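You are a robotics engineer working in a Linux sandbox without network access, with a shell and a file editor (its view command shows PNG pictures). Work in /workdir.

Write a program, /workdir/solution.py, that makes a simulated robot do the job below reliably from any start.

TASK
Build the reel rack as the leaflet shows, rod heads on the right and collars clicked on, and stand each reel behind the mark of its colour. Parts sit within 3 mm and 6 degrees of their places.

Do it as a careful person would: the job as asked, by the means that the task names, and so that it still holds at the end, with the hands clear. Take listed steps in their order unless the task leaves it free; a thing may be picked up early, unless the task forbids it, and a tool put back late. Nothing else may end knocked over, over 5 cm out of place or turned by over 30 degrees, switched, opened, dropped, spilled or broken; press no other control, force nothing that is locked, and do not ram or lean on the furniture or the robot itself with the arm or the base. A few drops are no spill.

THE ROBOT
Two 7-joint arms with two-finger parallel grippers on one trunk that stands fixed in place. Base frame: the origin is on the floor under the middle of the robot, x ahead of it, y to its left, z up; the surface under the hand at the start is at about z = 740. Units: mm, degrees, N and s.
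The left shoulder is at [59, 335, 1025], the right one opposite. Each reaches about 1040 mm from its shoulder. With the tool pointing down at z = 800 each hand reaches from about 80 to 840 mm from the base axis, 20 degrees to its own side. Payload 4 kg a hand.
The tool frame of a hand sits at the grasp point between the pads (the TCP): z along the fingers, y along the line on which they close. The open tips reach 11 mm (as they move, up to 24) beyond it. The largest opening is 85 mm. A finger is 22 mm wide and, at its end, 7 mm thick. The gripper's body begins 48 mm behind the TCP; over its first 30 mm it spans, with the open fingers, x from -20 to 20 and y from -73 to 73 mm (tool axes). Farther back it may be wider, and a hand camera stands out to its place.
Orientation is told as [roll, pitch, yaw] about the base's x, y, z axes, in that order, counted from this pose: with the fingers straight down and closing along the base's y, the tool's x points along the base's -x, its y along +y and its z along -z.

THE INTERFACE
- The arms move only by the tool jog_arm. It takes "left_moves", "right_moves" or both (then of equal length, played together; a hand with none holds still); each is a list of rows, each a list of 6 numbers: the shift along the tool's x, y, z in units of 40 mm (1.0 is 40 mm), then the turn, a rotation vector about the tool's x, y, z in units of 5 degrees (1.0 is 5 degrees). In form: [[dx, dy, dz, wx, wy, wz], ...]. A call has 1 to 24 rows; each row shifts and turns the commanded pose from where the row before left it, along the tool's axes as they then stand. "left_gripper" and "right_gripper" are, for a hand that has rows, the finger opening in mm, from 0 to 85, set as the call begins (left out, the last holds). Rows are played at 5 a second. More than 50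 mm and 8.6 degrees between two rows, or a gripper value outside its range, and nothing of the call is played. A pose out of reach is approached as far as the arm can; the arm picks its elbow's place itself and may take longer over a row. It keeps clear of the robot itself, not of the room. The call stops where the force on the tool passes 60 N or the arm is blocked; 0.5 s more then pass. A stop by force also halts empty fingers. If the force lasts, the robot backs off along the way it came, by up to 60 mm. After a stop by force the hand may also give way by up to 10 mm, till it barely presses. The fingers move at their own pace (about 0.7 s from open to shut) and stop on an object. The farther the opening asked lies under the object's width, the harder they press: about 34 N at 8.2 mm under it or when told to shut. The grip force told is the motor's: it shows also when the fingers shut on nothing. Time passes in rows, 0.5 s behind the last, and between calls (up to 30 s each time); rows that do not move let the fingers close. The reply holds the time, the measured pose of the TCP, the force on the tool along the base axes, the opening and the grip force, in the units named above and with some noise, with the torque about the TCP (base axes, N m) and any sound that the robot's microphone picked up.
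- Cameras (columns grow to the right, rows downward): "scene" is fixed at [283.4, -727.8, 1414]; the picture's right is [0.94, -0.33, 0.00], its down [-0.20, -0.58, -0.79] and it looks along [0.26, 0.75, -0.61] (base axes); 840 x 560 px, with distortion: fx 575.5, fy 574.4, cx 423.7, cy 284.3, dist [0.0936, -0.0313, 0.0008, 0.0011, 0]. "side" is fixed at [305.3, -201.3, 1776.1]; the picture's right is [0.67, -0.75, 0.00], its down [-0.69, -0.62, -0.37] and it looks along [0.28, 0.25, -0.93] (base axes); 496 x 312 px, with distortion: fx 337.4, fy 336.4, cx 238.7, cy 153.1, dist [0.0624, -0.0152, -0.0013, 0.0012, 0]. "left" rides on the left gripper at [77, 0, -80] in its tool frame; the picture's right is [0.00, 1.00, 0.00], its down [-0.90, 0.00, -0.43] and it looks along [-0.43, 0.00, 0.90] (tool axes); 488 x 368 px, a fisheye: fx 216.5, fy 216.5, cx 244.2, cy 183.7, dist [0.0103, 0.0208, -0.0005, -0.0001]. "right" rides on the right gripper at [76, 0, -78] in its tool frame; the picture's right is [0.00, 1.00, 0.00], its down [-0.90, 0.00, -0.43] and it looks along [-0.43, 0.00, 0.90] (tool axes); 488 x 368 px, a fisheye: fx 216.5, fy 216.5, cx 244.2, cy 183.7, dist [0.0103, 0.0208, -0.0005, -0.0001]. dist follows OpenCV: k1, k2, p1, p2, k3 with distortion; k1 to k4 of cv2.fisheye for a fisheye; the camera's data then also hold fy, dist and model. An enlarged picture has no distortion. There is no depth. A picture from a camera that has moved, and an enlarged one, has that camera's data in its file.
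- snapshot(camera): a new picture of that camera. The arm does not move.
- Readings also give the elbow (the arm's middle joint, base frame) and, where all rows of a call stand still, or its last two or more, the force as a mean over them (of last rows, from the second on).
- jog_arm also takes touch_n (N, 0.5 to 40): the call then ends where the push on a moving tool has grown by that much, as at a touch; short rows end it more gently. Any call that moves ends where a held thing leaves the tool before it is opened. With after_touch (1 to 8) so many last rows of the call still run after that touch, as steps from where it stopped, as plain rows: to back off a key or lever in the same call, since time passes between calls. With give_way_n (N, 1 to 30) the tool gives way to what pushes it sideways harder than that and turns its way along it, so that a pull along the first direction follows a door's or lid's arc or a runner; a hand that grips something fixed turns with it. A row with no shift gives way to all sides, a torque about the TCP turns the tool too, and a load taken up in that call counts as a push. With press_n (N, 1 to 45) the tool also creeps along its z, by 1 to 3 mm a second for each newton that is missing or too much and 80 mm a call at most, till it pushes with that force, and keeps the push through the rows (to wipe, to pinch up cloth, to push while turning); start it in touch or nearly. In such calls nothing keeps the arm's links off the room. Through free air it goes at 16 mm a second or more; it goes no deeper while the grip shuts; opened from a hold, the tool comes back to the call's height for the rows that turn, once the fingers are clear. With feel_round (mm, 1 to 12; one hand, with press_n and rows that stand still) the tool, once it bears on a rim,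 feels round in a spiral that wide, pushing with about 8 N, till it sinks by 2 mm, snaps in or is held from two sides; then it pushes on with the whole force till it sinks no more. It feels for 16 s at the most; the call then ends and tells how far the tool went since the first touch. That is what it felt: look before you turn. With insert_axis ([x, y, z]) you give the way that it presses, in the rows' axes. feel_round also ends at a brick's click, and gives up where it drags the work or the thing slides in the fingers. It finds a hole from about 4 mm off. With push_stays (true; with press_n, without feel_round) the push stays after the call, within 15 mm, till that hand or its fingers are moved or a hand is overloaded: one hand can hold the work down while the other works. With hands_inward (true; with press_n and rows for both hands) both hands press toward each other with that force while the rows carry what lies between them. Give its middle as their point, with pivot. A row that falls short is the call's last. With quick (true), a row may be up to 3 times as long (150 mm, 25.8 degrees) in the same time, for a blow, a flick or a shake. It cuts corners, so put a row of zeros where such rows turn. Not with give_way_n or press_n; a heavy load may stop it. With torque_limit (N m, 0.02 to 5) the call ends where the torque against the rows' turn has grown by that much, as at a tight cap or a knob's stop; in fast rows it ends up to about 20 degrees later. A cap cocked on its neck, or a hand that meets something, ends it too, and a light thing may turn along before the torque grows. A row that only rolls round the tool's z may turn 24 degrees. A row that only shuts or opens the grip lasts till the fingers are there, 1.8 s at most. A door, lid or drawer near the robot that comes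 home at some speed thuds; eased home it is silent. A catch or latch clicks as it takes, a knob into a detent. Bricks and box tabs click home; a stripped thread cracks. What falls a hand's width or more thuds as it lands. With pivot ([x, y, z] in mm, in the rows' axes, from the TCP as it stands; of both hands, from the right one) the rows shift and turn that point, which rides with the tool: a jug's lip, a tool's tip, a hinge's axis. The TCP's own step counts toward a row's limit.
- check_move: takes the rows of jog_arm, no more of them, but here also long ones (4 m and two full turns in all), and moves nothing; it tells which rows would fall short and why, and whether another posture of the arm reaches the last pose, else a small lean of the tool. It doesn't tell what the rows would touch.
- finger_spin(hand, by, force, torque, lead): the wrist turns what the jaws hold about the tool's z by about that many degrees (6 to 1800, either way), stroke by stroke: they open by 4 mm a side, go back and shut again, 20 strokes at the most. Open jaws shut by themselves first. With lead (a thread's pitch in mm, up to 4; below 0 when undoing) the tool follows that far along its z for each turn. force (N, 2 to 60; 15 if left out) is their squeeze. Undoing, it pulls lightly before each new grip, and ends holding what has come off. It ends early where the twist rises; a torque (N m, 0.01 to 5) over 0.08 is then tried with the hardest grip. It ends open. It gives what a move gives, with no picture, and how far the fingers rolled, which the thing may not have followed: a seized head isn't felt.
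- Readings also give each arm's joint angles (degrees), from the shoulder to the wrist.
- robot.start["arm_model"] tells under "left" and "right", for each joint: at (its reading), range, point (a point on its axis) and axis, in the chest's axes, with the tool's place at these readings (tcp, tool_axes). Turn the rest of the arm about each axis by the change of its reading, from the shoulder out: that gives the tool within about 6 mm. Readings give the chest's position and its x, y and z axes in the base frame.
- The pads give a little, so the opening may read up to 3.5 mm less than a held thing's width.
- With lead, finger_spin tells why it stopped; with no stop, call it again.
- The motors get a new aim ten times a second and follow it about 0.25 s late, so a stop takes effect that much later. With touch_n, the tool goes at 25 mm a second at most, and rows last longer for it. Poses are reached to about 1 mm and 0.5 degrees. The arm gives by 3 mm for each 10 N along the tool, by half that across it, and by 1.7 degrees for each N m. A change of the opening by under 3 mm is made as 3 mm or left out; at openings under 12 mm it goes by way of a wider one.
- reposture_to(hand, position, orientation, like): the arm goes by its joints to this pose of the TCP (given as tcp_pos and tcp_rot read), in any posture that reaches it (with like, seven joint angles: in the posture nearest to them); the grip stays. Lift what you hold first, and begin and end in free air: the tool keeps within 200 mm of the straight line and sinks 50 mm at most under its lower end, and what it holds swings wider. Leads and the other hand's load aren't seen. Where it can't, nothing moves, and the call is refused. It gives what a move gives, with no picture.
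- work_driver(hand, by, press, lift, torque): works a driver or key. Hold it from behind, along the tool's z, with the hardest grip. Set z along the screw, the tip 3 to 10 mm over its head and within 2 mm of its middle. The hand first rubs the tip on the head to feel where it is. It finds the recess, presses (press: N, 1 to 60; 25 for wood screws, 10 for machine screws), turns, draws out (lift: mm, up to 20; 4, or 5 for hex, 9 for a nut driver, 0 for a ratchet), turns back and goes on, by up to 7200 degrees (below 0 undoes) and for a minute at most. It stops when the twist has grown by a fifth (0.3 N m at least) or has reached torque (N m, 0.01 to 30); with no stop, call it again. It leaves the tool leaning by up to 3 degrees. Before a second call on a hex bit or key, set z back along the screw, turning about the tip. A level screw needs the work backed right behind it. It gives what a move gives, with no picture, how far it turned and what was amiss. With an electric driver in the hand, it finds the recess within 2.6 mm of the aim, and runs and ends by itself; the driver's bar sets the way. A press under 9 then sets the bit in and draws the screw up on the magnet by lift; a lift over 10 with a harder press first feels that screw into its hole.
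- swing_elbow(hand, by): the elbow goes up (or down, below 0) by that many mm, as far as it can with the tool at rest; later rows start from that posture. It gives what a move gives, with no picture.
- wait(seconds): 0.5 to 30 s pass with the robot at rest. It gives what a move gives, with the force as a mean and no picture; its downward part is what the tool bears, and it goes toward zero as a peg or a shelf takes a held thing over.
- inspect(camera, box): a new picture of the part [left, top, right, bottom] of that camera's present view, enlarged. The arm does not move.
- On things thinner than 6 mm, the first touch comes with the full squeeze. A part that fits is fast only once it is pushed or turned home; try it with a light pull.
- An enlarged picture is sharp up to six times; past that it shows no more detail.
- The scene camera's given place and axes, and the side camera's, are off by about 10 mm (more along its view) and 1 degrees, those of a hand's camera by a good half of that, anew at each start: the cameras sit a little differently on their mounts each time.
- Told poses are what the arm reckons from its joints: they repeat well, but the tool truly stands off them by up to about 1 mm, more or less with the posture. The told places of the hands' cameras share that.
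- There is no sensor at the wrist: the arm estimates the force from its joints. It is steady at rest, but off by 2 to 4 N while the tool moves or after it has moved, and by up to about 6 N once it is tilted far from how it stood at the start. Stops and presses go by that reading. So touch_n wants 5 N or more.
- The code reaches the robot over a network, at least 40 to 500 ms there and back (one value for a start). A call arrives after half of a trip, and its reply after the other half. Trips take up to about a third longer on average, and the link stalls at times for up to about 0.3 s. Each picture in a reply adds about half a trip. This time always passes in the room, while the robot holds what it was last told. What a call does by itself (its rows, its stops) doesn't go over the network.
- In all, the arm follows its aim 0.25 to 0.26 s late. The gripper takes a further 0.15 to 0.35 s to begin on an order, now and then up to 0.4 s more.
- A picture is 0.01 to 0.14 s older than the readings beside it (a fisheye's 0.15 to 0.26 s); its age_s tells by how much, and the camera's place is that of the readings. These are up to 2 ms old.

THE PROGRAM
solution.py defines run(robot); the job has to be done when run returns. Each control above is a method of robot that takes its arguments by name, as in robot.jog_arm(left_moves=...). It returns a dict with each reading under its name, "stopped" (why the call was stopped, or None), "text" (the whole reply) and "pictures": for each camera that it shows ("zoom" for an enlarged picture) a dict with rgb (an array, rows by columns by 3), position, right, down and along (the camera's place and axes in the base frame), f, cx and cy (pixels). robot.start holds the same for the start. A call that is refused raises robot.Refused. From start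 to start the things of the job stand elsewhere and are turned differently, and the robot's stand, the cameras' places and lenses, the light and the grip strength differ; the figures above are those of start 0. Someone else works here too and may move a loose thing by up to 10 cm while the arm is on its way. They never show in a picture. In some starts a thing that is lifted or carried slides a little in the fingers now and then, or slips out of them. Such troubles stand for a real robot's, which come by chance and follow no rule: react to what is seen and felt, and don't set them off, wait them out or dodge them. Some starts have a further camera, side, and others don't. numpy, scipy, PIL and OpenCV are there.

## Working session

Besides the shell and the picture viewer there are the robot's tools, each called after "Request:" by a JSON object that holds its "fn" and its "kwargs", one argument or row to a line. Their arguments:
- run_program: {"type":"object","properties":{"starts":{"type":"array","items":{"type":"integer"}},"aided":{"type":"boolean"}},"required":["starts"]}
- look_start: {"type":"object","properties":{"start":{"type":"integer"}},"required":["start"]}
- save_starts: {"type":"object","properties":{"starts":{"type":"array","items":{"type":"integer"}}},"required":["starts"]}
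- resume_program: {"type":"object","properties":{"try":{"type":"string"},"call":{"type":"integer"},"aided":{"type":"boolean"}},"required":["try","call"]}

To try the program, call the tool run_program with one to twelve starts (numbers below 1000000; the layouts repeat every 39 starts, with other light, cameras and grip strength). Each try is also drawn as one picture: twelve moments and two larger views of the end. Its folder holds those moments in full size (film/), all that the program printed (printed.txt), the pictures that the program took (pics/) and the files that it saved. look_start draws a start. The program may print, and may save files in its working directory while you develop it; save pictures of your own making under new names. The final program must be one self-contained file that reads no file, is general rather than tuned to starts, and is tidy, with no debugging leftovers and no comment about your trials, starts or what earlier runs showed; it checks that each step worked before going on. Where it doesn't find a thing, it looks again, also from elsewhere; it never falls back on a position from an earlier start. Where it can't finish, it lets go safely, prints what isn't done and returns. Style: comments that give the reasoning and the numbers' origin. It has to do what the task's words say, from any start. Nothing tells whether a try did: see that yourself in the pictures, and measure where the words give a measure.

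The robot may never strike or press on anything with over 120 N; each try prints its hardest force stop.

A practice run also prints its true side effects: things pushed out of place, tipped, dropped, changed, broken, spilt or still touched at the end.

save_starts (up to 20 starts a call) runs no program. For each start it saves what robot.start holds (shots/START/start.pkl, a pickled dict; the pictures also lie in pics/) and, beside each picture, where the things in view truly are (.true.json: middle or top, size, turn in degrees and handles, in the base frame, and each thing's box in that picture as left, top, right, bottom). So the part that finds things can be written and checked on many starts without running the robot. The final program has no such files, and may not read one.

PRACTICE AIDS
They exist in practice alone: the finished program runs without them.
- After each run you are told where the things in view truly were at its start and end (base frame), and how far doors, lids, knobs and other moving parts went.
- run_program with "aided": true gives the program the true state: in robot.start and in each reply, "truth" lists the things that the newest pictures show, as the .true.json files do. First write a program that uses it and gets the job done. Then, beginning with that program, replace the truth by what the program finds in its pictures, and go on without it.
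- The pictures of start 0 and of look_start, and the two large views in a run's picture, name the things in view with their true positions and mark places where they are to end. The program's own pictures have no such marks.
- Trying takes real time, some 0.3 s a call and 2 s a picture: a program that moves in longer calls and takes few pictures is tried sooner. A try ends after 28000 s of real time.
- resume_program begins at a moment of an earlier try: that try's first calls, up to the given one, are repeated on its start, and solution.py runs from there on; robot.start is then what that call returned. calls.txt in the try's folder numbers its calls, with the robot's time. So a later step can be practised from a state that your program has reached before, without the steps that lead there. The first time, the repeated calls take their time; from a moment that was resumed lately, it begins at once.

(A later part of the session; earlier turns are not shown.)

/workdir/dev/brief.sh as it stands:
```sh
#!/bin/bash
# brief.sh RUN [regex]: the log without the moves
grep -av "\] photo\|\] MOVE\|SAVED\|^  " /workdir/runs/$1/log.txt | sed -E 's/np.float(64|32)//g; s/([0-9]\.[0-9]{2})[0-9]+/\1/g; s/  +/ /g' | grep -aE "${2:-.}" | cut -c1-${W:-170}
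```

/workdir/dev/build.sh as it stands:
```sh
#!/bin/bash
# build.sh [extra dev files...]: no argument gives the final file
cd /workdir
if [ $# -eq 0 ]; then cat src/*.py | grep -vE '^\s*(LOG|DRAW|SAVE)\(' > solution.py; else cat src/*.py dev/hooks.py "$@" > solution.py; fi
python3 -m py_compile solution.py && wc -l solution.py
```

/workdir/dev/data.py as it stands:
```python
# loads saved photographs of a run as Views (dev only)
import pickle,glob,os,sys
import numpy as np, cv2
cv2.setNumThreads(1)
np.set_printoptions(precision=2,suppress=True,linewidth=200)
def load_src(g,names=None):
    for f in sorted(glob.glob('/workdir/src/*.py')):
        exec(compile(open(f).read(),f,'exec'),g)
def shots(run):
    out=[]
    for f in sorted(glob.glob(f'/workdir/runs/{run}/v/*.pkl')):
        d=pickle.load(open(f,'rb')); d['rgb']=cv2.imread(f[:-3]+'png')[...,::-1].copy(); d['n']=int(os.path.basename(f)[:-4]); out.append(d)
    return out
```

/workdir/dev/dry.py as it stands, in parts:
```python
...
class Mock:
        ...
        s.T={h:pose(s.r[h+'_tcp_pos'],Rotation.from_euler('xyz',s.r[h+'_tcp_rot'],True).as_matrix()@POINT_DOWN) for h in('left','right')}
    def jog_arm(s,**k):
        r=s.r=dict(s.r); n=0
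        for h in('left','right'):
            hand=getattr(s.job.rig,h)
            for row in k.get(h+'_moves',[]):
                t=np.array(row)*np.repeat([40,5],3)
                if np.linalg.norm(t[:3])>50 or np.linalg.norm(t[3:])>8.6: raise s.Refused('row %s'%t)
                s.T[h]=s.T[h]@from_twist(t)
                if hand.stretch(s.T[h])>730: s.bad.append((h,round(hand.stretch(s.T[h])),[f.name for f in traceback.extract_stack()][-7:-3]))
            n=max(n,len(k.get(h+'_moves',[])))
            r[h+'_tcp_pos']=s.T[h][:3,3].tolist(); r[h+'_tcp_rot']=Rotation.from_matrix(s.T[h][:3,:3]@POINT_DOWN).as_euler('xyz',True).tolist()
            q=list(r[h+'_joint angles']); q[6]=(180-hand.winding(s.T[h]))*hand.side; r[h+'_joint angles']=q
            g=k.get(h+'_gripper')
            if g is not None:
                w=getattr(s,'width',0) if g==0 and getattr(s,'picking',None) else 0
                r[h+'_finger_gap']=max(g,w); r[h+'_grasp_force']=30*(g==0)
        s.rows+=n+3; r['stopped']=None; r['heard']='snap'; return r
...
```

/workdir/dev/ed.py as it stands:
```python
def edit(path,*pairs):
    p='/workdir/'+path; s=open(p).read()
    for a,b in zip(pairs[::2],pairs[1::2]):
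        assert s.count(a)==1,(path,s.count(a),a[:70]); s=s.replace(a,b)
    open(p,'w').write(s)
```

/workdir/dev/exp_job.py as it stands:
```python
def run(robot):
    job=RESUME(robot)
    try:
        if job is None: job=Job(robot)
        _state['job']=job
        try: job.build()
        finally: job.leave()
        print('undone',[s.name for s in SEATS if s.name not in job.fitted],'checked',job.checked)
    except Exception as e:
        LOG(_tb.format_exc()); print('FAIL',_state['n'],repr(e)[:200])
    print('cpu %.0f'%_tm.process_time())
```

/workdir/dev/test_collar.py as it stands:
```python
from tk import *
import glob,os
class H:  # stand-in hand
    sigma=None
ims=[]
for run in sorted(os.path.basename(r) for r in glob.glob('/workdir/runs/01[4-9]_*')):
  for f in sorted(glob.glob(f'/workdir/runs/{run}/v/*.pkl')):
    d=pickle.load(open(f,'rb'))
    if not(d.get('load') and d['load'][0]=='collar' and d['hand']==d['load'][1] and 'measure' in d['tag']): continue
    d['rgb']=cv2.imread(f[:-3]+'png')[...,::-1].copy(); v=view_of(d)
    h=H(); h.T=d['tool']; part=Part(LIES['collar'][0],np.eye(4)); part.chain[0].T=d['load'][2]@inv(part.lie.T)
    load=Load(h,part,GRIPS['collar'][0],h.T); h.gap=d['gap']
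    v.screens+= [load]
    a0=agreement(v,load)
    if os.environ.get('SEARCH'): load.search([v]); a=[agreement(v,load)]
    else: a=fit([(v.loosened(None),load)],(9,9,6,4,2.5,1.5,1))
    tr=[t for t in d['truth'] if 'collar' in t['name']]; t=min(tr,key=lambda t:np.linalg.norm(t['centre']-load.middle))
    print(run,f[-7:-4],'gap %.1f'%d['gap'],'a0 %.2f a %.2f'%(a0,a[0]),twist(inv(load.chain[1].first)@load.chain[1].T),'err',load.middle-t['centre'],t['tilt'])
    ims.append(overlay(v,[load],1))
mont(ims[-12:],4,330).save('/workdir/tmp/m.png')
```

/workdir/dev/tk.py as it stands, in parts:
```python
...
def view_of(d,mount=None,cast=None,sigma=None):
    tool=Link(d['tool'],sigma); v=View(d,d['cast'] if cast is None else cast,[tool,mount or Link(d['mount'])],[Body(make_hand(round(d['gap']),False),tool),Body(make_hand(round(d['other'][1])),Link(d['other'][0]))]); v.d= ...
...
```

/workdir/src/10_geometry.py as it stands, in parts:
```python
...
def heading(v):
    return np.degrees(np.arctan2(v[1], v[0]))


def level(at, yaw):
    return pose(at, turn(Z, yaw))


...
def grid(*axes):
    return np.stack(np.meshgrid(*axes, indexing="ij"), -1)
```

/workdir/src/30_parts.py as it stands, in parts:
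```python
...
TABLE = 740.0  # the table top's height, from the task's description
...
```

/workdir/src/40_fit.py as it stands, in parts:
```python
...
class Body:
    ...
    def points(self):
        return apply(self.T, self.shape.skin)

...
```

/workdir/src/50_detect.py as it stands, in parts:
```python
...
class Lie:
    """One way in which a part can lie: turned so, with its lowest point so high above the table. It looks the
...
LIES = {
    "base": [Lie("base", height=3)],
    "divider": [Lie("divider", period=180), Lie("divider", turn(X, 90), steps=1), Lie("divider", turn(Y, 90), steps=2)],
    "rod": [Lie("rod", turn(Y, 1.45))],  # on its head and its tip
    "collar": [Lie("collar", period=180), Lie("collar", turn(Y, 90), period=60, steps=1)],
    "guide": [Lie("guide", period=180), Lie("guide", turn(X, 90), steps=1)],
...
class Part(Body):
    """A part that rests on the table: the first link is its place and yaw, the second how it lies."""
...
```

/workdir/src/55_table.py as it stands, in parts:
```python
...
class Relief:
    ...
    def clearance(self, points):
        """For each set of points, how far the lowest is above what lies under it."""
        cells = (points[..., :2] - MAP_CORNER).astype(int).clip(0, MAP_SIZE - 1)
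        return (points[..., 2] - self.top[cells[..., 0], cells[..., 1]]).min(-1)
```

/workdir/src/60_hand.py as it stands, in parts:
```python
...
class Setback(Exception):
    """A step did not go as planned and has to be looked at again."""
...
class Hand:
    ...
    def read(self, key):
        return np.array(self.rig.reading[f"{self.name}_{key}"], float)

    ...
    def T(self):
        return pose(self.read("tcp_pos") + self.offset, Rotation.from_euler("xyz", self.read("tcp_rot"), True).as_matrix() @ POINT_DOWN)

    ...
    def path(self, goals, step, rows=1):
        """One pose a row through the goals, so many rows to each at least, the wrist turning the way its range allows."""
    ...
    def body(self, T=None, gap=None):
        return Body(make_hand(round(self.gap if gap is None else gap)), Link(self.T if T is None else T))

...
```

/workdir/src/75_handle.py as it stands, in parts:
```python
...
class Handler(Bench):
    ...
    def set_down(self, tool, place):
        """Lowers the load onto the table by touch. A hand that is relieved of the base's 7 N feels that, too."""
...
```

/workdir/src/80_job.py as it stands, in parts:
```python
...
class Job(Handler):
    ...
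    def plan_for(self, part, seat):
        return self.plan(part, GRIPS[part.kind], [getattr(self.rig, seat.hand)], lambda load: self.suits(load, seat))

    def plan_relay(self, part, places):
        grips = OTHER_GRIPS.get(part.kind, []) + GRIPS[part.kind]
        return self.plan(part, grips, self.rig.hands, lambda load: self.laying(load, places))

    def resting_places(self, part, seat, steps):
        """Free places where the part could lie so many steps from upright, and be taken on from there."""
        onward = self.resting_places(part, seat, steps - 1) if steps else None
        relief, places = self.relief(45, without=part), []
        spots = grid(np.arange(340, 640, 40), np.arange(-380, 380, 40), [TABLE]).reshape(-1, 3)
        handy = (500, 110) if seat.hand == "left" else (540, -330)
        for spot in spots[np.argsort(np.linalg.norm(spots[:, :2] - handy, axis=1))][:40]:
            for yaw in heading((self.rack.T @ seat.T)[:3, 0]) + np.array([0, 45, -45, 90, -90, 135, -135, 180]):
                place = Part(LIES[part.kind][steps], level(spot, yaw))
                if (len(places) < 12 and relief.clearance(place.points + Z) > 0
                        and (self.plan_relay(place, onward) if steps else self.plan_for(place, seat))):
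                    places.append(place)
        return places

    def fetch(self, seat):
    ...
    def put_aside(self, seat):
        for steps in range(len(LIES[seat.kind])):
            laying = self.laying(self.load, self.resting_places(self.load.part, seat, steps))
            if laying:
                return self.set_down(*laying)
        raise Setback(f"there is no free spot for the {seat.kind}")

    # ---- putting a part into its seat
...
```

```bash
cd /workdir && cat > /tmp/e2.py <<'E'
import sys; sys.path.insert(0,'dev')
from ed import edit
edit('src/80_job.py',
'''    def resting_places(self, part, seat, steps):
        """Free places where the part could lie so many steps from upright, and be taken on from there."""
        onward = self.resting_places(part, seat, steps - 1) if steps else None
        relief, places = self.relief(45, without=part), []
        spots = grid(np.arange(340, 640, 40), np.arange(-380, 380, 40), [TABLE]).reshape(-1, 3)
        handy = (500, 110) if seat.hand == "left" else (540, -330)
        for spot in spots[np.argsort(np.linalg.norm(spots[:, :2] - handy, axis=1))][:40]:
            for yaw in heading((self.rack.T @ seat.T)[:3, 0]) + np.array([0, 45, -45, 90, -90, 135, -135, 180]):
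                place = Part(LIES[part.kind][steps], level(spot, yaw))
                if (len(places) < 12 and relief.clearance(place.points + Z) > 0
                        and (self.plan_relay(place, onward) if steps else self.plan_for(place, seat))):
                    places.append(place)
        return places
''','''    def free_places(self, part, seat, lie):
        """Where the part could lie so with room for the fingers round it, the handiest for the seat's hand first."""
        relief = self.relief(45, without=part)
        spots = grid(np.arange(340, 640, 40), np.arange(-380, 380, 40), [TABLE]).reshape(-1, 3)
        handy = (500, 110) if seat.hand == "left" else (540, -330)
        yaws = heading((self.rack.T @ seat.T)[:3, 0]) + np.array([0, 45, -45, 90, -90, 135, -135, 180])
        places = [Part(lie, level(spot, yaw)) for spot in sorted(spots, key=lambda spot: np.linalg.norm(spot[:2] - handy))[:60] for yaw in yaws]
        return [place for place in places if relief.clearance(place.points + Z) > 0]

    def resting_places(self, part, seat, steps):
        """Free places where the part could lie so many steps from upright, and be taken on from there."""
        onward = self.resting_places(part, seat, steps - 1) if steps else None
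        return list(itertools.islice((place for place in self.free_places(part, seat, LIES[part.kind][steps])
                                      if (self.plan_relay(place, onward) if steps else self.plan_for(place, seat))), 12))
''',
'''        for steps in range(len(LIES[seat.kind])):
            laying = self.laying(self.load, self.resting_places(self.load.part, seat, steps))
            if laying:
                return self.set_down(*laying)
        raise Setback(f"there is no free spot for the {seat.kind}")
''','''        """Lays the load on a free spot: upright if the hand can, else just as it is held."""
        load = self.load
        as_held = Lie(load.kind, load.T[:3, :3], max(load.points[:, 2].min() - load.hand.body().points[:, 2].min() + 3, 0))
        laying = (self.laying(load, self.resting_places(load.part, seat, 0))
                  or self.laying(load, self.free_places(load.part, seat, as_held)))
        if laying is None:
            raise Setback(f"there is no free spot for the {seat.kind}")
        self.set_down(*laying)
''')
E
python3 /tmp/e2.py && sed -i 's/    def jog_arm(s,\*\*k):/    def swing_elbow(s,**k): return s.r\n    def jog_arm(s,**k):/' dev/dry.py && sed -n 60,100p dev/dry.py && (cd dev && time python3 dry.py 0 7 9 12 && SEARCH=1 python3 - <<'E'
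s=open('test_collar.py').read().replace("v=view_of(d)\n","v=view_of(dict(d,gap=d['gap']-3))\n")
exec(s)
E
)
```

```text
    def look(s,*a,**k): return type('V',(),dict(screens=[]))()
    def find_again(s,*a): pass
    def align(s,*a): pass
    def sits(s,*a): return True
    def measure(s,seat):
        load=s.load; reach = 90 if load.kind in COLOURS + ("guide",) else 70
        points = apply(s.rack.T, PLATE) if load.kind == "collar" else apply(load.T, seat.leads).mean(0) + box([-reach, reach], [-reach, reach], [0])
        for eye in seat.eyes: s.watch(s.rig.other(load.hand),points,s.rack.T[:3,:3]@eye)
    def pick(s,part,plan):
        def p():
            l=plan()
            if l: s.rig.robot.width=l.grip.width
            return l
        s.rig.robot.picking=True
        try: ok=Job.pick(s,part,p)
        finally: s.rig.robot.picking=False
        if ok: s.picks.append(part.kind[0]+s.load.hand.name[0].upper()+'%d'%angle_between(s.load.grasp[:3,2],-Z))
        return ok
    def recover(s,*a): raise RuntimeError('setback')
def agreement(*a): return 1
def make(start):
    m=Mock(start); j=m.job=Dry(m); j.tr=truth(start); j.rng=np.random.default_rng(start); j.picks=[]; return m,j
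if __name__=='__main__':
  for start in [int(a) for a in sys.argv[1:] if a!='-v']:
    m,j=make(start); t0=time.process_time()
    try: j.build(); j.leave()
    except RuntimeError as e: pass
    except Exception: traceback.print_exc()
    print(start,'cpu %.0f'%(time.process_time()-t0),'sim %.0f'%(m.rows/5),'rack',j.rack.T[:2,3],' '.join(j.picks),m.bad[:3],flush=True)
0 cpu 9 sim 592 rack [ 410. -100.] bL0 dL0 dL0 dL0 dL0 dL0 rR0 rR0 cL5 cL0 cL11 cL0 gL0 gL0 rL0 bL0 yL0 []
7 cpu 8 sim 571 rack [ 420. -100.] bR0 dL0 dL0 dL0 dL0 dL0 rR0 rR0 cL0 cL0 cL0 gL0 gL0 rL0 bL0 yL0 []
9 cpu 9 sim 614 rack [ 420. -160.] bR0 dL0 dL0 dL0 dL0 dL0 rR0 rR5 cR5 cL0 cL13 cL0 gL0 gL0 rL0 bL0 yL0 []
12 cpu 8 sim 562 rack [ 420. -100.] bR0 dL0 dL0 dL0 dL0 dL0 rR0 rR0 cL5 cL0 cL0 gL0 gL0 rL0 bL0 yL0 []
014_start2 289 gap 19.6 a0 0.65 a 1.00 [-0.48 -0.61 -0.21 -0.83  0.33  0.05] err [-0.73 -0.92 -0.75] 90
014_start3 310 gap 19.9 a0 0.42 a 1.00 [ 0.01  1.09  0.01 -0.55  0.95 -0.25] err [ 0.51 -1.88 -0.61] 91
014_start4 281 gap 20.0 a0 0.54 a 1.00 [-0.72 -1.06  0.33  1.25  0.66 -0.6 ] err [-0.56 -0.73 -0.45] 90
014_start4 412 gap 20.0 a0 0.19 a 1.00 [-1.93 -1.31 -0.37  1.46  7.1  -0.36] err [-0.25 -1.15 -0.84] 83
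014_start4 419 gap 20.0 a0 0.42 a 1.00 [-0.31 -0.01 -0.28  0.51 -1.26 -0.01] err [-0.42 -1.57 -0.53] 92
014_start5 302 gap 20.0 a0 0.03 a 1.00 [-1.97 -0.65 -0.82 -0.02  1.04 -0.19] err [-0.81 -0.94 -0.31] 90
014_start5 348 gap 20.0 a0 0.32 a 1.00 [-0.7  -0.75 -0.74  0.34  1.01 -0.48] err [-0.28 -0.98 -0.07] 90
014_start6 275 gap 19.4 a0 0.04 a 1.00 [-2.57  0.13  0.36 -0.06  0.59 -0.26] err [-0.34 -1.68 -0.33] 90
014_start6 369 gap 20.2 a0 0.10 a 1.00 [-0.6   0.14 -1.03 -0.08  2.   -0.33] err [-0.36 -1.14 -0.54] 89
015_start10 351 gap 19.5 a0 0.78 a 1.00 [-0.03 -0.57 -0.52 -0.58  0.36  0.52] err [-0.2  -1.28 -0.35] 90
015_start10 395 gap 19.5 a0 0.07 a 1.00 [-1.58 -0.02 -0.24 -1.3   0.38  1.06] err [ 0.24 -0.59 -0.7 ] 90
015_start11 249 gap 19.7 a0 0.30 a 1.00 [-1.05  1.14 -0.57 -0.24  1.24 -0.25] err [ 0.22 -1.83 -0.32] 90
015_start11 289 gap 19.7 a0 0.23 a 1.00 [-0.48  1.39 -0.63 -0.78  0.28  0.37] err [ 1.53 -1.36 -0.16] 90
015_start12 267 gap 20.0 a0 0.03 a 1.00 [-1.25  0.02 -0.38 -1.2   1.38  0.46] err [-0.38 -1.92 -0.26] 90
015_start8 253 gap 20.0 a0 0.27 a 1.00 [-1.58 -0.72  0.3  -0.11  0.83 -0.19] err [-0.55 -1.17 -1.3 ] 90
015_start8 297 gap 19.5 a0 0.54 a 1.00 [-0.31 -0.99  0.13 -0.26  0.22 -0.14] err [-0.77 -0.73 -0.77] 90
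015_start9 256 gap 19.6 a0 0.27 a 1.00 [ 0.86 -1.36 -0.56  0.44  1.26 -0.32] err [-0.19 -0.33 -0.19] 90
015_start9 298 gap 17.2 a0 0.00 a 1.00 [-0.92 -1.47  6.81  0.13  1.68  0.06] err [-0.43  0.04 -0.55] 88
real	0m34.806s
user	0m34.332s
sys	0m0.311s
```

```bash
cd /workdir && dev/build.sh dev/exp_job.py
```

```text
2022 solution.py
```

Request:
{"fn": "run_program", "kwargs": {
  "starts": [7,9,12,0,3,13],
  "aided": true
}}

```text
start 7: the program ran to its end; ended at 1045 s after 544 calls; force stops 0; side effects: none; picture: runs/016_start7/film.png
truly, at the start (base frame, mm): reel rack base middle [478.0, 53.0, 763.0], turned -60.0 degrees; black divider middle [524.0, 451.0, 771.0], turned -63.0 degrees; black divider middle [523.0, 394.0, 771.0], turned -84.0 degrees; black divider middle [405.0, 258.0, 771.0], turned -127.0 degrees; black divider middle [540.0, 211.0, 771.0], turned -91.0 degrees; black divider middle [519.0, 282.0, 771.0], turned -104.0 degrees; steel rod middle [691.0, -142.0, 758.0], turned 1.0 degrees; steel rod middle [741.0, -140.0, 758.0], turned 1.0 degrees; grey tape guide middle [667.0, 150.0, 750.0], turned -85.0 degrees; blue reel middle [717.0, 442.0, 793.0], turned 26.0 degrees; yellow reel middle [707.0, 392.0, 793.0], turned 26.0 degrees; red reel middle [698.0, 342.0, 793.0], turned 26.0 degrees; green reel middle [689.0, 293.0, 793.0], turned 26.0 degrees; orange collar middle [743.0, 168.0, 749.0], turned 82.0 degrees; orange collar middle [636.0, -1.0, 749.0], turned 86.0 degrees; blue servo middle [507.0, 537.0, 757.0], turned -93.0 degrees
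truly, at the end (base frame, mm): reel rack base middle [405.0, -99.0, 763.0], turned -90.0 degrees; black divider middle [421.0, -173.0, 781.0], turned -90.0 degrees; black divider middle [422.0, -136.0, 781.0], turned -90.0 degrees; black divider middle [422.0, -63.0, 781.0], turned -90.0 degrees; black divider middle [421.0, -26.0, 781.0], turned -90.0 degrees; black divider middle [422.0, -100.0, 781.0], turned -90.0 degrees; steel rod middle [455.0, -102.0, 773.0], turned -180.0 degrees; steel rod middle [387.0, -102.0, 773.0], turned 0.0 degrees; grey tape guide middle [355.0, -99.0, 768.0], turned 90.0 degrees; blue reel middle [421.0, -118.0, 816.0], turned 178.0 degrees; yellow reel middle [421.0, -154.0, 816.0], turned -138.0 degrees; red reel middle [421.0, -81.0, 816.0], turned -2.0 degrees; green reel middle [421.0, -44.0, 816.0], turned 0.0 degrees; orange collar middle [387.0, 3.0, 773.0], turned 0.0 degrees; orange collar middle [455.0, 3.0, 773.0], turned 180.0 degrees; blue servo middle [507.0, 537.0, 757.0], turned -93.0 degrees
divider 3: stopped in row 17 (left hand): the held thing left the tool; the commanded pose is now the measured one
divider 3: stopped in row 11 (left hand): the held thing left the tool; the commanded pose is now the measured one
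green reel: stopped in row 12 (left hand): the held thing left the tool; the commanded pose is now the measured one
undone [] checked True
cpu 164

start 9: the program ran to its end; ended at 1312 s after 539 calls; force stops 0; side effects: none; picture: runs/016_start9/film.png
truly, at the start (base frame, mm): reel rack base middle [554.0, -100.0, 763.0], turned -164.0 degrees; black divider middle [504.0, 366.0, 771.0], turned -82.0 degrees; black divider middle [455.0, 271.0, 771.0], turned -59.0 degrees; black divider middle [578.0, 263.0, 771.0], turned -77.0 degrees; black divider middle [515.0, 186.0, 771.0], turned -86.0 degrees; black divider middle [526.0, 135.0, 771.0], turned -86.0 degrees; steel rod middle [724.0, -236.0, 758.0], turned 0.0 degrees; steel rod middle [774.0, -234.0, 758.0], turned 0.0 degrees; grey tape guide middle [499.0, 50.0, 750.0], turned 21.0 degrees; blue reel middle [710.0, 354.0, 793.0], turned 42.0 degrees; yellow reel middle [715.0, 303.0, 793.0], turned 42.0 degrees; red reel middle [721.0, 253.0, 793.0], turned 42.0 degrees; green reel middle [726.0, 202.0, 793.0], turned 42.0 degrees; orange collar middle [785.0, 51.0, 749.0], turned 103.0 degrees; orange collar middle [723.0, -74.0, 749.0], turned 98.0 degrees; blue servo middle [557.0, 437.0, 757.0], turned -93.0 degrees
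truly, at the end (base frame, mm): reel rack base middle [405.0, -160.0, 763.0], turned -90.0 degrees; black divider middle [422.0, -234.0, 781.0], turned -90.0 degrees; black divider middle [421.0, -160.0, 781.0], turned -90.0 degrees; black divider middle [421.0, -197.0, 781.0], turned -90.0 degrees; black divider middle [422.0, -123.0, 781.0], turned -90.0 degrees; black divider middle [422.0, -86.0, 781.0], turned -90.0 degrees; steel rod middle [455.0, -163.0, 773.0], turned 0.0 degrees; steel rod middle [387.0, -162.0, 773.0], turned 0.0 degrees; grey tape guide middle [499.0, 50.0, 750.0], turned 21.0 degrees; blue reel middle [710.0, 354.0, 793.0], turned 42.0 degrees; yellow reel middle [715.0, 303.0, 793.0], turned 42.0 degrees; red reel middle [721.0, 253.0, 793.0], turned 42.0 degrees; green reel middle [726.0, 202.0, 793.0], turned 42.0 degrees; orange collar middle [565.0, 172.0, 749.0], turned -21.0 degrees; orange collar middle [455.0, -58.0, 773.0], turned 0.0 degrees; blue servo middle [557.0, 437.0, 757.0], turned -93.0 degrees
back collar: the back collar does not sit right
back collar: the back collar did not go in
back collar: the collar has moved
back collar: the collar is not where it seemed to be
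back collar: the collar is not where it seemed to be
back collar: the collar is not where it seemed to be
back collar: the collar is not where it seemed to be
undone ['back collar', 'front collar', 'tape guide', 'green reel', 'red reel', 'blue reel', 'yellow reel'] checked False
cpu 230

start 12: the program ran to its end; ended at 880 s after 481 calls; force stops 0; side effects: none; picture: runs/016_start12/film.png
truly, at the start (base frame, mm): reel rack base middle [468.0, 2.0, 763.0], turned -34.0 degrees; black divider middle [480.0, 350.0, 771.0], turned -71.0 degrees; black divider middle [476.0, 278.0, 771.0], turned -86.0 degrees; black divider middle [545.0, 230.0, 771.0], turned -85.0 degrees; black divider middle [516.0, 189.0, 771.0], turned -89.0 degrees; black divider middle [549.0, 145.0, 771.0], turned -91.0 degrees; steel rod middle [593.0, -265.0, 758.0], turned -29.0 degrees; steel rod middle [637.0, -287.0, 758.0], turned -29.0 degrees; grey tape guide middle [642.0, -39.0, 750.0], turned 101.0 degrees; blue reel middle [707.0, 310.0, 793.0], turned 34.0 degrees; yellow reel middle [704.0, 259.0, 793.0], turned 34.0 degrees; red reel middle [702.0, 208.0, 793.0], turned 34.0 degrees; green reel middle [699.0, 158.0, 793.0], turned 34.0 degrees; orange collar middle [704.0, 64.0, 749.0], turned 89.0 degrees; orange collar middle [702.0, 10.0, 749.0], turned 107.0 degrees; rod rest middle [615.0, -276.0, 750.0], turned -117.0 degrees
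truly, at the end (base frame, mm): reel rack base middle [404.0, -101.0, 763.0], turned -90.0 degrees; black divider middle [421.0, -175.0, 781.0], turned -90.0 degrees; black divider middle [421.0, -138.0, 781.0], turned -90.0 degrees; black divider middle [421.0, -101.0, 781.0], turned -90.0 degrees; black divider middle [421.0, -64.0, 781.0], turned -90.0 degrees; black divider middle [421.0, -28.0, 781.0], turned -90.0 degrees; steel rod middle [455.0, -104.0, 773.0], turned 0.0 degrees; steel rod middle [387.0, -103.0, 773.0], turned 0.0 degrees; grey tape guide middle [355.0, -101.0, 768.0], turned -90.0 degrees; blue reel middle [421.0, -120.0, 816.0], turned -2.0 degrees; yellow reel middle [421.0, -156.0, 816.0], turned 51.0 degrees; red reel middle [421.0, -82.0, 816.0], turned -5.0 degrees; green reel middle [421.0, -46.0, 816.0], turned 180.0 degrees; orange collar middle [387.0, 2.0, 773.0], turned 180.0 degrees; orange collar middle [455.0, 1.0, 773.0], turned 0.0 degrees; blue servo middle [507.0, 437.0, 757.0], turned -93.0 degrees
divider 2: stopped in row 15 (left hand): the held thing left the tool; the commanded pose is now the measured one
undone [] checked True
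cpu 76

start 0: the program ran to its end; ended at 1003 s after 506 calls; force stops 0; side effects: none; picture: runs/016_start0/film.png
truly, at the start (base frame, mm): reel rack base middle [461.0, -59.0, 763.0], turned 34.0 degrees; black divider middle [560.0, 359.0, 771.0], turned -59.0 degrees; black divider middle [401.0, 211.0, 771.0], turned -76.0 degrees; black divider middle [396.0, 125.0, 771.0], turned -70.0 degrees; black divider middle [535.0, 210.0, 771.0], turned -117.0 degrees; black divider middle [546.0, 101.0, 771.0], turned -68.0 degrees; steel rod middle [538.0, -313.0, 758.0], turned 24.0 degrees; steel rod middle [583.0, -291.0, 758.0], turned 24.0 degrees; grey tape guide middle [640.0, -14.0, 750.0], turned -79.0 degrees; blue reel middle [695.0, 312.0, 793.0], turned 42.0 degrees; yellow reel middle [700.0, 261.0, 793.0], turned 42.0 degrees; red reel middle [705.0, 211.0, 793.0], turned 42.0 degrees; green reel middle [710.0, 160.0, 793.0], turned 42.0 degrees; orange collar middle [703.0, 92.0, 749.0], turned 94.0 degrees; orange collar middle [723.0, 31.0, 749.0], turned 61.0 degrees; blue servo middle [507.0, 437.0, 757.0], turned -93.0 degrees
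truly, at the end (base frame, mm): reel rack base middle [402.0, -100.0, 763.0], turned -90.0 degrees; black divider middle [419.0, -174.0, 781.0], turned -90.0 degrees; black divider middle [419.0, -101.0, 781.0], turned -90.0 degrees; black divider middle [419.0, -64.0, 781.0], turned -90.0 degrees; black divider middle [419.0, -137.0, 781.0], turned -90.0 degrees; black divider middle [419.0, -27.0, 781.0], turned -90.0 degrees; steel rod middle [385.0, -103.0, 773.0], turned 0.0 degrees; steel rod middle [453.0, -103.0, 773.0], turned 180.0 degrees; grey tape guide middle [352.0, -100.0, 768.0], turned 90.0 degrees; blue reel middle [419.0, -119.0, 816.0], turned 178.0 degrees; yellow reel middle [419.0, -156.0, 816.0], turned 45.0 degrees; red reel middle [419.0, -81.0, 816.0], turned -4.0 degrees; green reel middle [419.0, -46.0, 816.0], turned -1.0 degrees; orange collar middle [386.0, 2.0, 773.0], turned 0.0 degrees; orange collar middle [454.0, 2.0, 773.0], turned 0.0 degrees; blue servo middle [507.0, 437.0, 757.0], turned -93.0 degrees
divider 5: stopped in row 18 (left hand): the held thing left the tool; the commanded pose is now the measured one
undone [] checked True
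cpu 81

start 3: the program ran to its end; ended at 1035 s after 532 calls; force stops 0; side effects: none; picture: runs/016_start3/film.png
truly, at the start (base frame, mm): reel rack base middle [461.0, -25.0, 763.0], turned 147.0 degrees; black divider middle [541.0, 364.0, 771.0], turned -96.0 degrees; black divider middle [467.0, 274.0, 771.0], turned -92.0 degrees; black divider middle [536.0, 234.0, 771.0], turned -89.0 degrees; black divider middle [407.0, 143.0, 771.0], turned -127.0 degrees; black divider middle [564.0, 121.0, 771.0], turned -81.0 degrees; steel rod middle [626.0, -294.0, 758.0], turned 0.0 degrees; steel rod middle [676.0, -292.0, 758.0], turned 0.0 degrees; grey tape guide middle [637.0, -28.0, 750.0], turned -93.0 degrees; blue reel middle [688.0, 337.0, 793.0], turned 41.0 degrees; yellow reel middle [693.0, 287.0, 793.0], turned 41.0 degrees; red reel middle [697.0, 236.0, 793.0], turned 41.0 degrees; green reel middle [701.0, 186.0, 793.0], turned 41.0 degrees; orange collar middle [701.0, 124.0, 749.0], turned 81.0 degrees; orange collar middle [678.0, -49.0, 749.0], turned 103.0 degrees; rod rest middle [651.0, -294.0, 750.0], turned -88.0 degrees
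truly, at the end (base frame, mm): reel rack base middle [402.0, -100.0, 763.0], turned -89.0 degrees; black divider middle [420.0, -174.0, 781.0], turned -89.0 degrees; black divider middle [419.0, -137.0, 781.0], turned -89.0 degrees; black divider middle [419.0, -101.0, 781.0], turned -89.0 degrees; black divider middle [418.0, -64.0, 781.0], turned -89.0 degrees; black divider middle [418.0, -27.0, 781.0], turned -89.0 degrees; steel rod middle [453.0, -103.0, 773.0], turned -179.0 degrees; steel rod middle [385.0, -104.0, 773.0], turned 0.0 degrees; grey tape guide middle [353.0, -101.0, 768.0], turned 91.0 degrees; blue reel middle [419.0, -119.0, 816.0], turned -178.0 degrees; yellow reel middle [419.0, -157.0, 816.0], turned -35.0 degrees; red reel middle [418.0, -83.0, 816.0], turned 175.0 degrees; green reel middle [418.0, -47.0, 816.0], turned -15.0 degrees; orange collar middle [383.0, 1.0, 774.0], turned -178.0 degrees; orange collar middle [452.0, 2.0, 773.0], turned -180.0 degrees; blue servo middle [507.0, 437.0, 757.0], turned -93.0 degrees
finding the parts: the pictures of the base don't agree
finding the parts: the pictures of the base don't agree
finding the parts: the pictures of the base don't agree
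undone [] checked True
cpu 94

start 13: the program ran to its end; ended at 1797 s after 721 calls; force stops 0; side effects: none; picture: runs/016_start13/film.png
truly, at the start (base frame, mm): reel rack base middle [497.0, -70.0, 763.0], turned -95.0 degrees; black divider middle [440.0, 293.0, 771.0], turned -58.0 degrees; black divider middle [557.0, 280.0, 771.0], turned -98.0 degrees; black divider middle [473.0, 69.0, 771.0], turned -87.0 degrees; black divider middle [456.0, 140.0, 771.0], turned -94.0 degrees; black divider middle [509.0, 99.0, 771.0], turned -90.0 degrees; steel rod middle [652.0, -329.0, 758.0], turned 27.0 degrees; steel rod middle [695.0, -304.0, 758.0], turned 27.0 degrees; grey tape guide middle [637.0, -55.0, 750.0], turned -115.0 degrees; blue reel middle [707.0, 237.0, 793.0], turned 28.0 degrees; yellow reel middle [700.0, 187.0, 793.0], turned 28.0 degrees; red reel middle [693.0, 137.0, 793.0], turned 28.0 degrees; green reel middle [686.0, 87.0, 793.0], turned 28.0 degrees; orange collar middle [766.0, -4.0, 749.0], turned 92.0 degrees; orange collar middle [776.0, -104.0, 749.0], turned 93.0 degrees; reel tote middle [696.0, 162.0, 754.0], turned 82.0 degrees
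truly, at the end (base frame, mm): reel rack base middle [391.0, -101.0, 763.0], turned -90.0 degrees; black divider middle [408.0, -175.0, 781.0], turned -90.0 degrees; black divider middle [408.0, -138.0, 781.0], turned -90.0 degrees; black divider middle [409.0, -28.0, 781.0], turned -90.0 degrees; black divider middle [408.0, -101.0, 781.0], turned -90.0 degrees; black divider middle [409.0, -65.0, 781.0], turned -90.0 degrees; steel rod middle [374.0, -104.0, 773.0], turned 180.0 degrees; steel rod middle [442.0, -105.0, 773.0], turned 0.0 degrees; grey tape guide middle [342.0, -100.0, 768.0], turned 89.0 degrees; blue reel middle [408.0, -118.0, 816.0], turned 3.0 degrees; yellow reel middle [407.0, -155.0, 816.0], turned 2.0 degrees; red reel middle [408.0, -83.0, 816.0], turned 0.0 degrees; green reel middle [408.0, -45.0, 816.0], turned 0.0 degrees; orange collar middle [374.0, 1.0, 773.0], turned 179.0 degrees; orange collar middle [443.0, 0.0, 773.0], turned 179.0 degrees; blue servo middle [510.0, 443.0, 757.0], turned -81.0 degrees
divider 2: stopped in row 5 (left hand): the held thing left the tool; the commanded pose is now the measured one
back collar: stopped in row 24 (right hand): the held thing left the tool; the commanded pose is now the measured one
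front collar: there is no good grasp on the collar
front collar: the collar is not where it seemed to be
front collar: there is no good grasp on the collar
front collar: there is no good grasp on the collar
front collar: there is no good grasp on the collar
green reel: the green reel did not go in
yellow reel: stopped in row 12 (left hand): the held thing left the tool; the commanded pose is now the measured one
yellow reel: the rack is not in sight
undone [] checked True
cpu 297
```

```bash
cd /workdir; python3 dev/arm.py | grep 016; grep -a -A1 "swing_elbow" runs/016_start7/log.txt | head -12 | cut -c1-260; grep -ac swing_elbow runs/016*/log.txt; W=250 dev/brief.sh 016_start9 | grep -a -A70 "===== back collar" | grep -av "sits divider\|sits .* rod\|survey" | head -70
```

```text
016_start0 ('left', [-44.0, -17.0, -12.0, 15.0, 42.0]) ('right', [-16.0, -14.0, -12.0, -1.0, 20.0])
016_start12 ('left', [-37.0, -21.0, -9.0, 11.0, 41.0]) ('right', [-24.0, -11.0, -6.0, 2.0, 20.0])
016_start13 ('left', [-41.0, -14.0, -7.0, 10.0, 37.0]) ('right', [-26.0, -11.0, -4.0, 8.0, 26.0])
016_start3 ('left', [-43.0, -17.0, -11.0, 10.0, 45.0]) ('right', [-29.0, -14.0, -8.0, 3.0, 23.0])
016_start7 ('left', [-38.0, -15.0, -9.0, 13.0, 45.0]) ('right', [-38.0, -12.0, -7.0, 2.0, 9.0])
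016_start9 ('left', [-45.0, -13.0, 1.0, 18.0, 54.0]) ('right', [-18.0, -8.0, -3.0, 15.0, 24.0])
[16 32s] swing_elbow park/raise_elbow hand=right by=200 r [399.8, -428.7, 1019.6] [0.1, 0.2, 69.4] F[0.8, -0.1, -0.4] g85.3/0 q[9, 8, 30, 104, -4, 69, -89] 
[16 32s] TEXT right hand out of reach, approached as far as the arm can: row 1
--
[116 234s] swing_elbow travel/raise_elbow hand=left by=200 l [507.3, 158.1, 950.6] [-0.1, 0.1, -90.0] F[0.4, 0.4, -0.1] g84.8/0 q[40, 29, 30, 89, -16, 66, -97] 
[116 234s] TEXT left hand out of reach, approached as far as the arm can: row 1
--
[146 324s] swing_elbow travel/raise_elbow hand=left by=200 l [387.9, 38.7, 991.5] [-19.0, 3.9, -9.5] F[-0.1, 1.9, 1.0] g84.8/0 q[12, 20, -21, 98, -14, 60, 163] 
[146 324s] TEXT left hand out of reach, approached as far as the arm can: row 1
--
[153 342s] swing_elbow travel/raise_elbow hand=left by=200 l [516.7, 82.4, 952.3] [0.1, 0.1, -89.5] F[-0.6, 0.3, -0.3] g84.8/0 q[38, 33, 16, 80, -9, 69, -112] 
[153 342s] TEXT left hand out of reach, approached as far as the arm can: row 1
--
runs/016_start0/log.txt:19
runs/016_start12/log.txt:11
runs/016_start13/log.txt:26
runs/016_start3/log.txt:18
runs/016_start7/log.txt:19
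runs/016_start9/log.txt:28
[242 498s] ===== back collar cpu 29 rss 338
[245 507s] seam [0. 0.11]
[245 507s] find_again collar merit 1.00 [723.49 -73.62 748.66] yaw -65.5 true ([723.0, -74.0, 749.0], 98.0, 90)
[247 514s] seam [0. 0.1]
[247 514s] find_again collar merit 1.00 [723.7 -72.23 748.66] yaw -64.8 true ([723.0, -74.0, 749.0], 98.0, 90)
[247 514s] grasp right [6. 0. 0.] width 20.0
[250 518s] second look collar 1.00
[253 526s] carry collar via [675. 62.07] length 410 fall [18. 18. 18. 18. 18. 37. 34. 35. 19.]
[256 535s] swing_elbow carry/raise_elbow hand=right by=200 r [421.4, 140.1, 784.7] [0.2, 0.0, -89.9] F[-1.0, -0.1, -2.0] g17.2/28 q[44, 55, -17, 72, 17, 56, 26] 
[256 535s] TEXT right hand out of reach, approached as far as the arm can: row 1
[264 555s] seam [0.1 0.01]
[264 555s] find_again collar merit 1.00 [415.28 138.83 748.66] yaw 90.0 true ([415.0, 138.0, 749.0], -180.0, 90)
[264 555s] grasp left [0. 0. 0.] width 20.0
[267 559s] second look collar 1.00
[269 563s] carry collar via [360. 17.46] length 234 fall [18. 18. 18. 18. 18. 18. 18. 18. 25.]
[272 573s] swing_elbow carry/raise_elbow hand=left by=200 l [454.6, -27.7, 790.2] [0.1, -0.1, -89.8] F[1.5, -0.3, -1.8] g17.2/29 q[51, 47, 15, 88, -14, 48, -121] 
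[272 573s] TEXT left hand out of reach, approached as far as the arm can: row 1
[275 578s] measure back collar [0.08 0.94] [1.] slide [ 0.65 -0.74 7.3 0.07 0.26 0.04] rack [ 0.18 0.33 0.14 0. 0.03 -0.02]
[282 586s] measure back collar [0.08 0.94] [1.] slide [ 0.92 -0.96 7.41 0.06 0.33 0.07] rack [-0.36 0.25 0.02 -0.01 0.03 0.01]
[289 599s] short 0.1 side [ 0.08 0.17 0.32 0.3 0.2 -0.23]
[290 602s] squeeze 11 [-5.6 22.8 5.9] [ 0. -23.1 0.3] False
[291 603s] TEXT heard: snap
[291 603s] squeeze 15 [-6.4 25.6 6.7] [ 0.3 -28.1 0.5] True
[292 605s] pushed -1.5
[298 613s] align [0.92] [ 0.54 -0.69 -0.05 0. 0.02 0.1 ]
[298 613s] sits back collar [0.32] [ 3.61 1.29 1.23 0.12 -0.35 -0.13] true ([455.0, -57.0, 773.0], 0.0, 90)
[298 613s] SETBACK back collar the back collar does not sit right
[310 649s] swing_elbow travel/raise_elbow hand=left by=200 l [382.5, -37.6, 993.4] [-13.2, 0.1, -21.4] F[1.1, 1.5, 0.3] g85.2/0 q[23, 26, -26, 87, -1, 63, 155] 
[310 649s] TEXT left hand out of reach, approached as far as the arm can: row 1
[315 660s] align [0.89 0.97] [-1.06 -0.29 0.16 -0.03 -0.02 0.12]
[322 680s] swing_elbow travel/raise_elbow hand=left by=200 l [376.0, -83.6, 943.5] [-1.1, 0.0, 59.4] F[0.2, 0.5, -0.2] g85.2/0 q[49, 33, -6, 81, 4, 66, 65] 
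[322 680s] TEXT left hand out of reach, approached as far as the arm can: row 1
[323 680s] study collar [449.15 -59.58 748.32] [(0, array([456., -57., 771.]), 0.87), (1, array([460., -65., 752.]), 0.64), (1, array([475., -41., 739.]), 0.36)] true ([455.0, -57.0, 773.0], 0.0, 90)
[323 680s] ===== back collar cpu 45 rss 338
[325 687s] seam [0. 0.12]
[325 687s] find_again collar merit 1.00 [785.92 51.33 748.66] yaw -60.6 true ([785.0, 51.0, 749.0], 103.0, 90)
[325 687s] grasp left [ 5.91 12.02 0. ] width 20.0
[328 691s] second look collar 1.00
[330 695s] carry collar via [675. 98.93] length 339 fall [18. 18. 18. 18. 18. 18. 18. 18.]
[333 704s] swing_elbow carry/raise_elbow hand=left by=200 l [454.4, 139.0, 786.9] [0.3, 12.0, -178.2] F[0.9, 0.9, -0.8] g18.0/29 q[42, 35, 17, 119, -13, 17, -18] 
[333 704s] TEXT left hand out of reach, approached as far as the arm can: row 1
[340 719s] swing_elbow travel/raise_elbow hand=left by=200 l [453.3, 139.9, 870.7] [0.2, 0.2, 0.2] F[-0.5, 0.2, -1.2] g85.2/0 q[12, 31, -20, 102, 14, 49, 141] 
[340 719s] TEXT left hand out of reach, approached as far as the arm can: row 1
[341 719s] seam [0.01 0.11]
[341 719s] find_again collar merit 1.00 [460.32 136.69 748.66] yaw 1.0 true ([460.0, 136.0, 749.0], 164.0, 90)
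[341 719s] grasp left [0. 0. 0.] width 20.0
[344 723s] second look collar 1.00
[346 728s] carry collar via [360. 17.27] length 257 fall [18. 18. 18. 18. 18. 18. 18. 18. 18. 18. 18. 18.]
[349 740s] swing_elbow carry/raise_elbow hand=left by=200 l [454.8, -26.9, 791.1] [0.2, -0.2, -89.9] F[1.0, 0.6, -1.0] g17.6/29 q[50, 46, 13, 88, -13, 47, -122] 
[349 740s] TEXT left hand out of reach, approached as far as the arm can: row 1
[352 743s] measure back collar [0. 0.94] [1.] slide [-0.96 -0.82 -2.38 0.73 1.15 -0.43] rack [-0.15 1.32 -0.06 -0.01 0.03 -0.16]
[359 756s] short 16.2 side [16.24 0.47 0.21 0.1 0.32 -0.39]
[359 756s] SETBACK back collar the back collar did not go in
[364 764s] carry collar via [360. 18.37] length 298 fall [34. 18. 18. 22. 18. 18. 18.]
[386 836s] swing_elbow travel/raise_elbow hand=left by=200 l [383.2, -37.7, 993.6] [-13.2, 0.2, -21.5] F[0.9, -0.1, -1.8] g85.2/0 q[33, 24, -12, 87, -8, 64, 162] 
[386 836s] TEXT left hand out of reach, approached as far as the arm can: row 1
[390 844s] align [0.9 0.96] [-1.1 -0.31 0.15 -0.03 -0.01 0.11]
[393 856s] swing_elbow travel/raise_elbow hand=left by=200 l [468.5, 198.5, 948.8] [0.0, -0.2, -89.9] F[-0.7, -0.8, -1.0] g85.2/0 q[44, 24, 38, 99, -17, 62, -91] 
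[393 856s] TEXT left hand out of reach, approached as far as the arm can: row 1
[397 864s] study collar [499.6 144.2 748.58] [(0, array([501., 144., 746.]), 1.0)] true ([500.0, 144.0, 749.0], -18.0, 90)
[397 864s] ===== back collar cpu 83 rss 338
[399 872s] seam [0.1 0.01]
[399 872s] find_again collar merit 1.00 [498.99 144.06 745.51] yaw 179.4 true ([500.0, 144.0, 749.0], -18.0, 90)
[399 872s] grasp left [-0.76 -0. 0. ] width 20.0
[402 876s] second look collar 0.02
[402 876s] SETBACK back collar the collar has moved
[423 944s] align [0.9 0.94] [-0.97 -0.12 0.27 -0.04 -0.04 0.15]
[426 956s] swing_elbow travel/raise_elbow hand=left by=200 l [533.3, 226.1, 949.9] [0.0, -0.3, -90.0] F[0.4, 0.3, -1.1] g85.2/0 q[31, 30, 29, 88, -16, 66, -88] 
[426 956s] TEXT left hand out of reach, approached as far as the arm can: row 1
[430 964s] study collar [564.79 172.42 748.29] [(0, array([566., 173., 745.]), 1.0)] true ([565.0, 172.0, 749.0], -21.0, 90)
```

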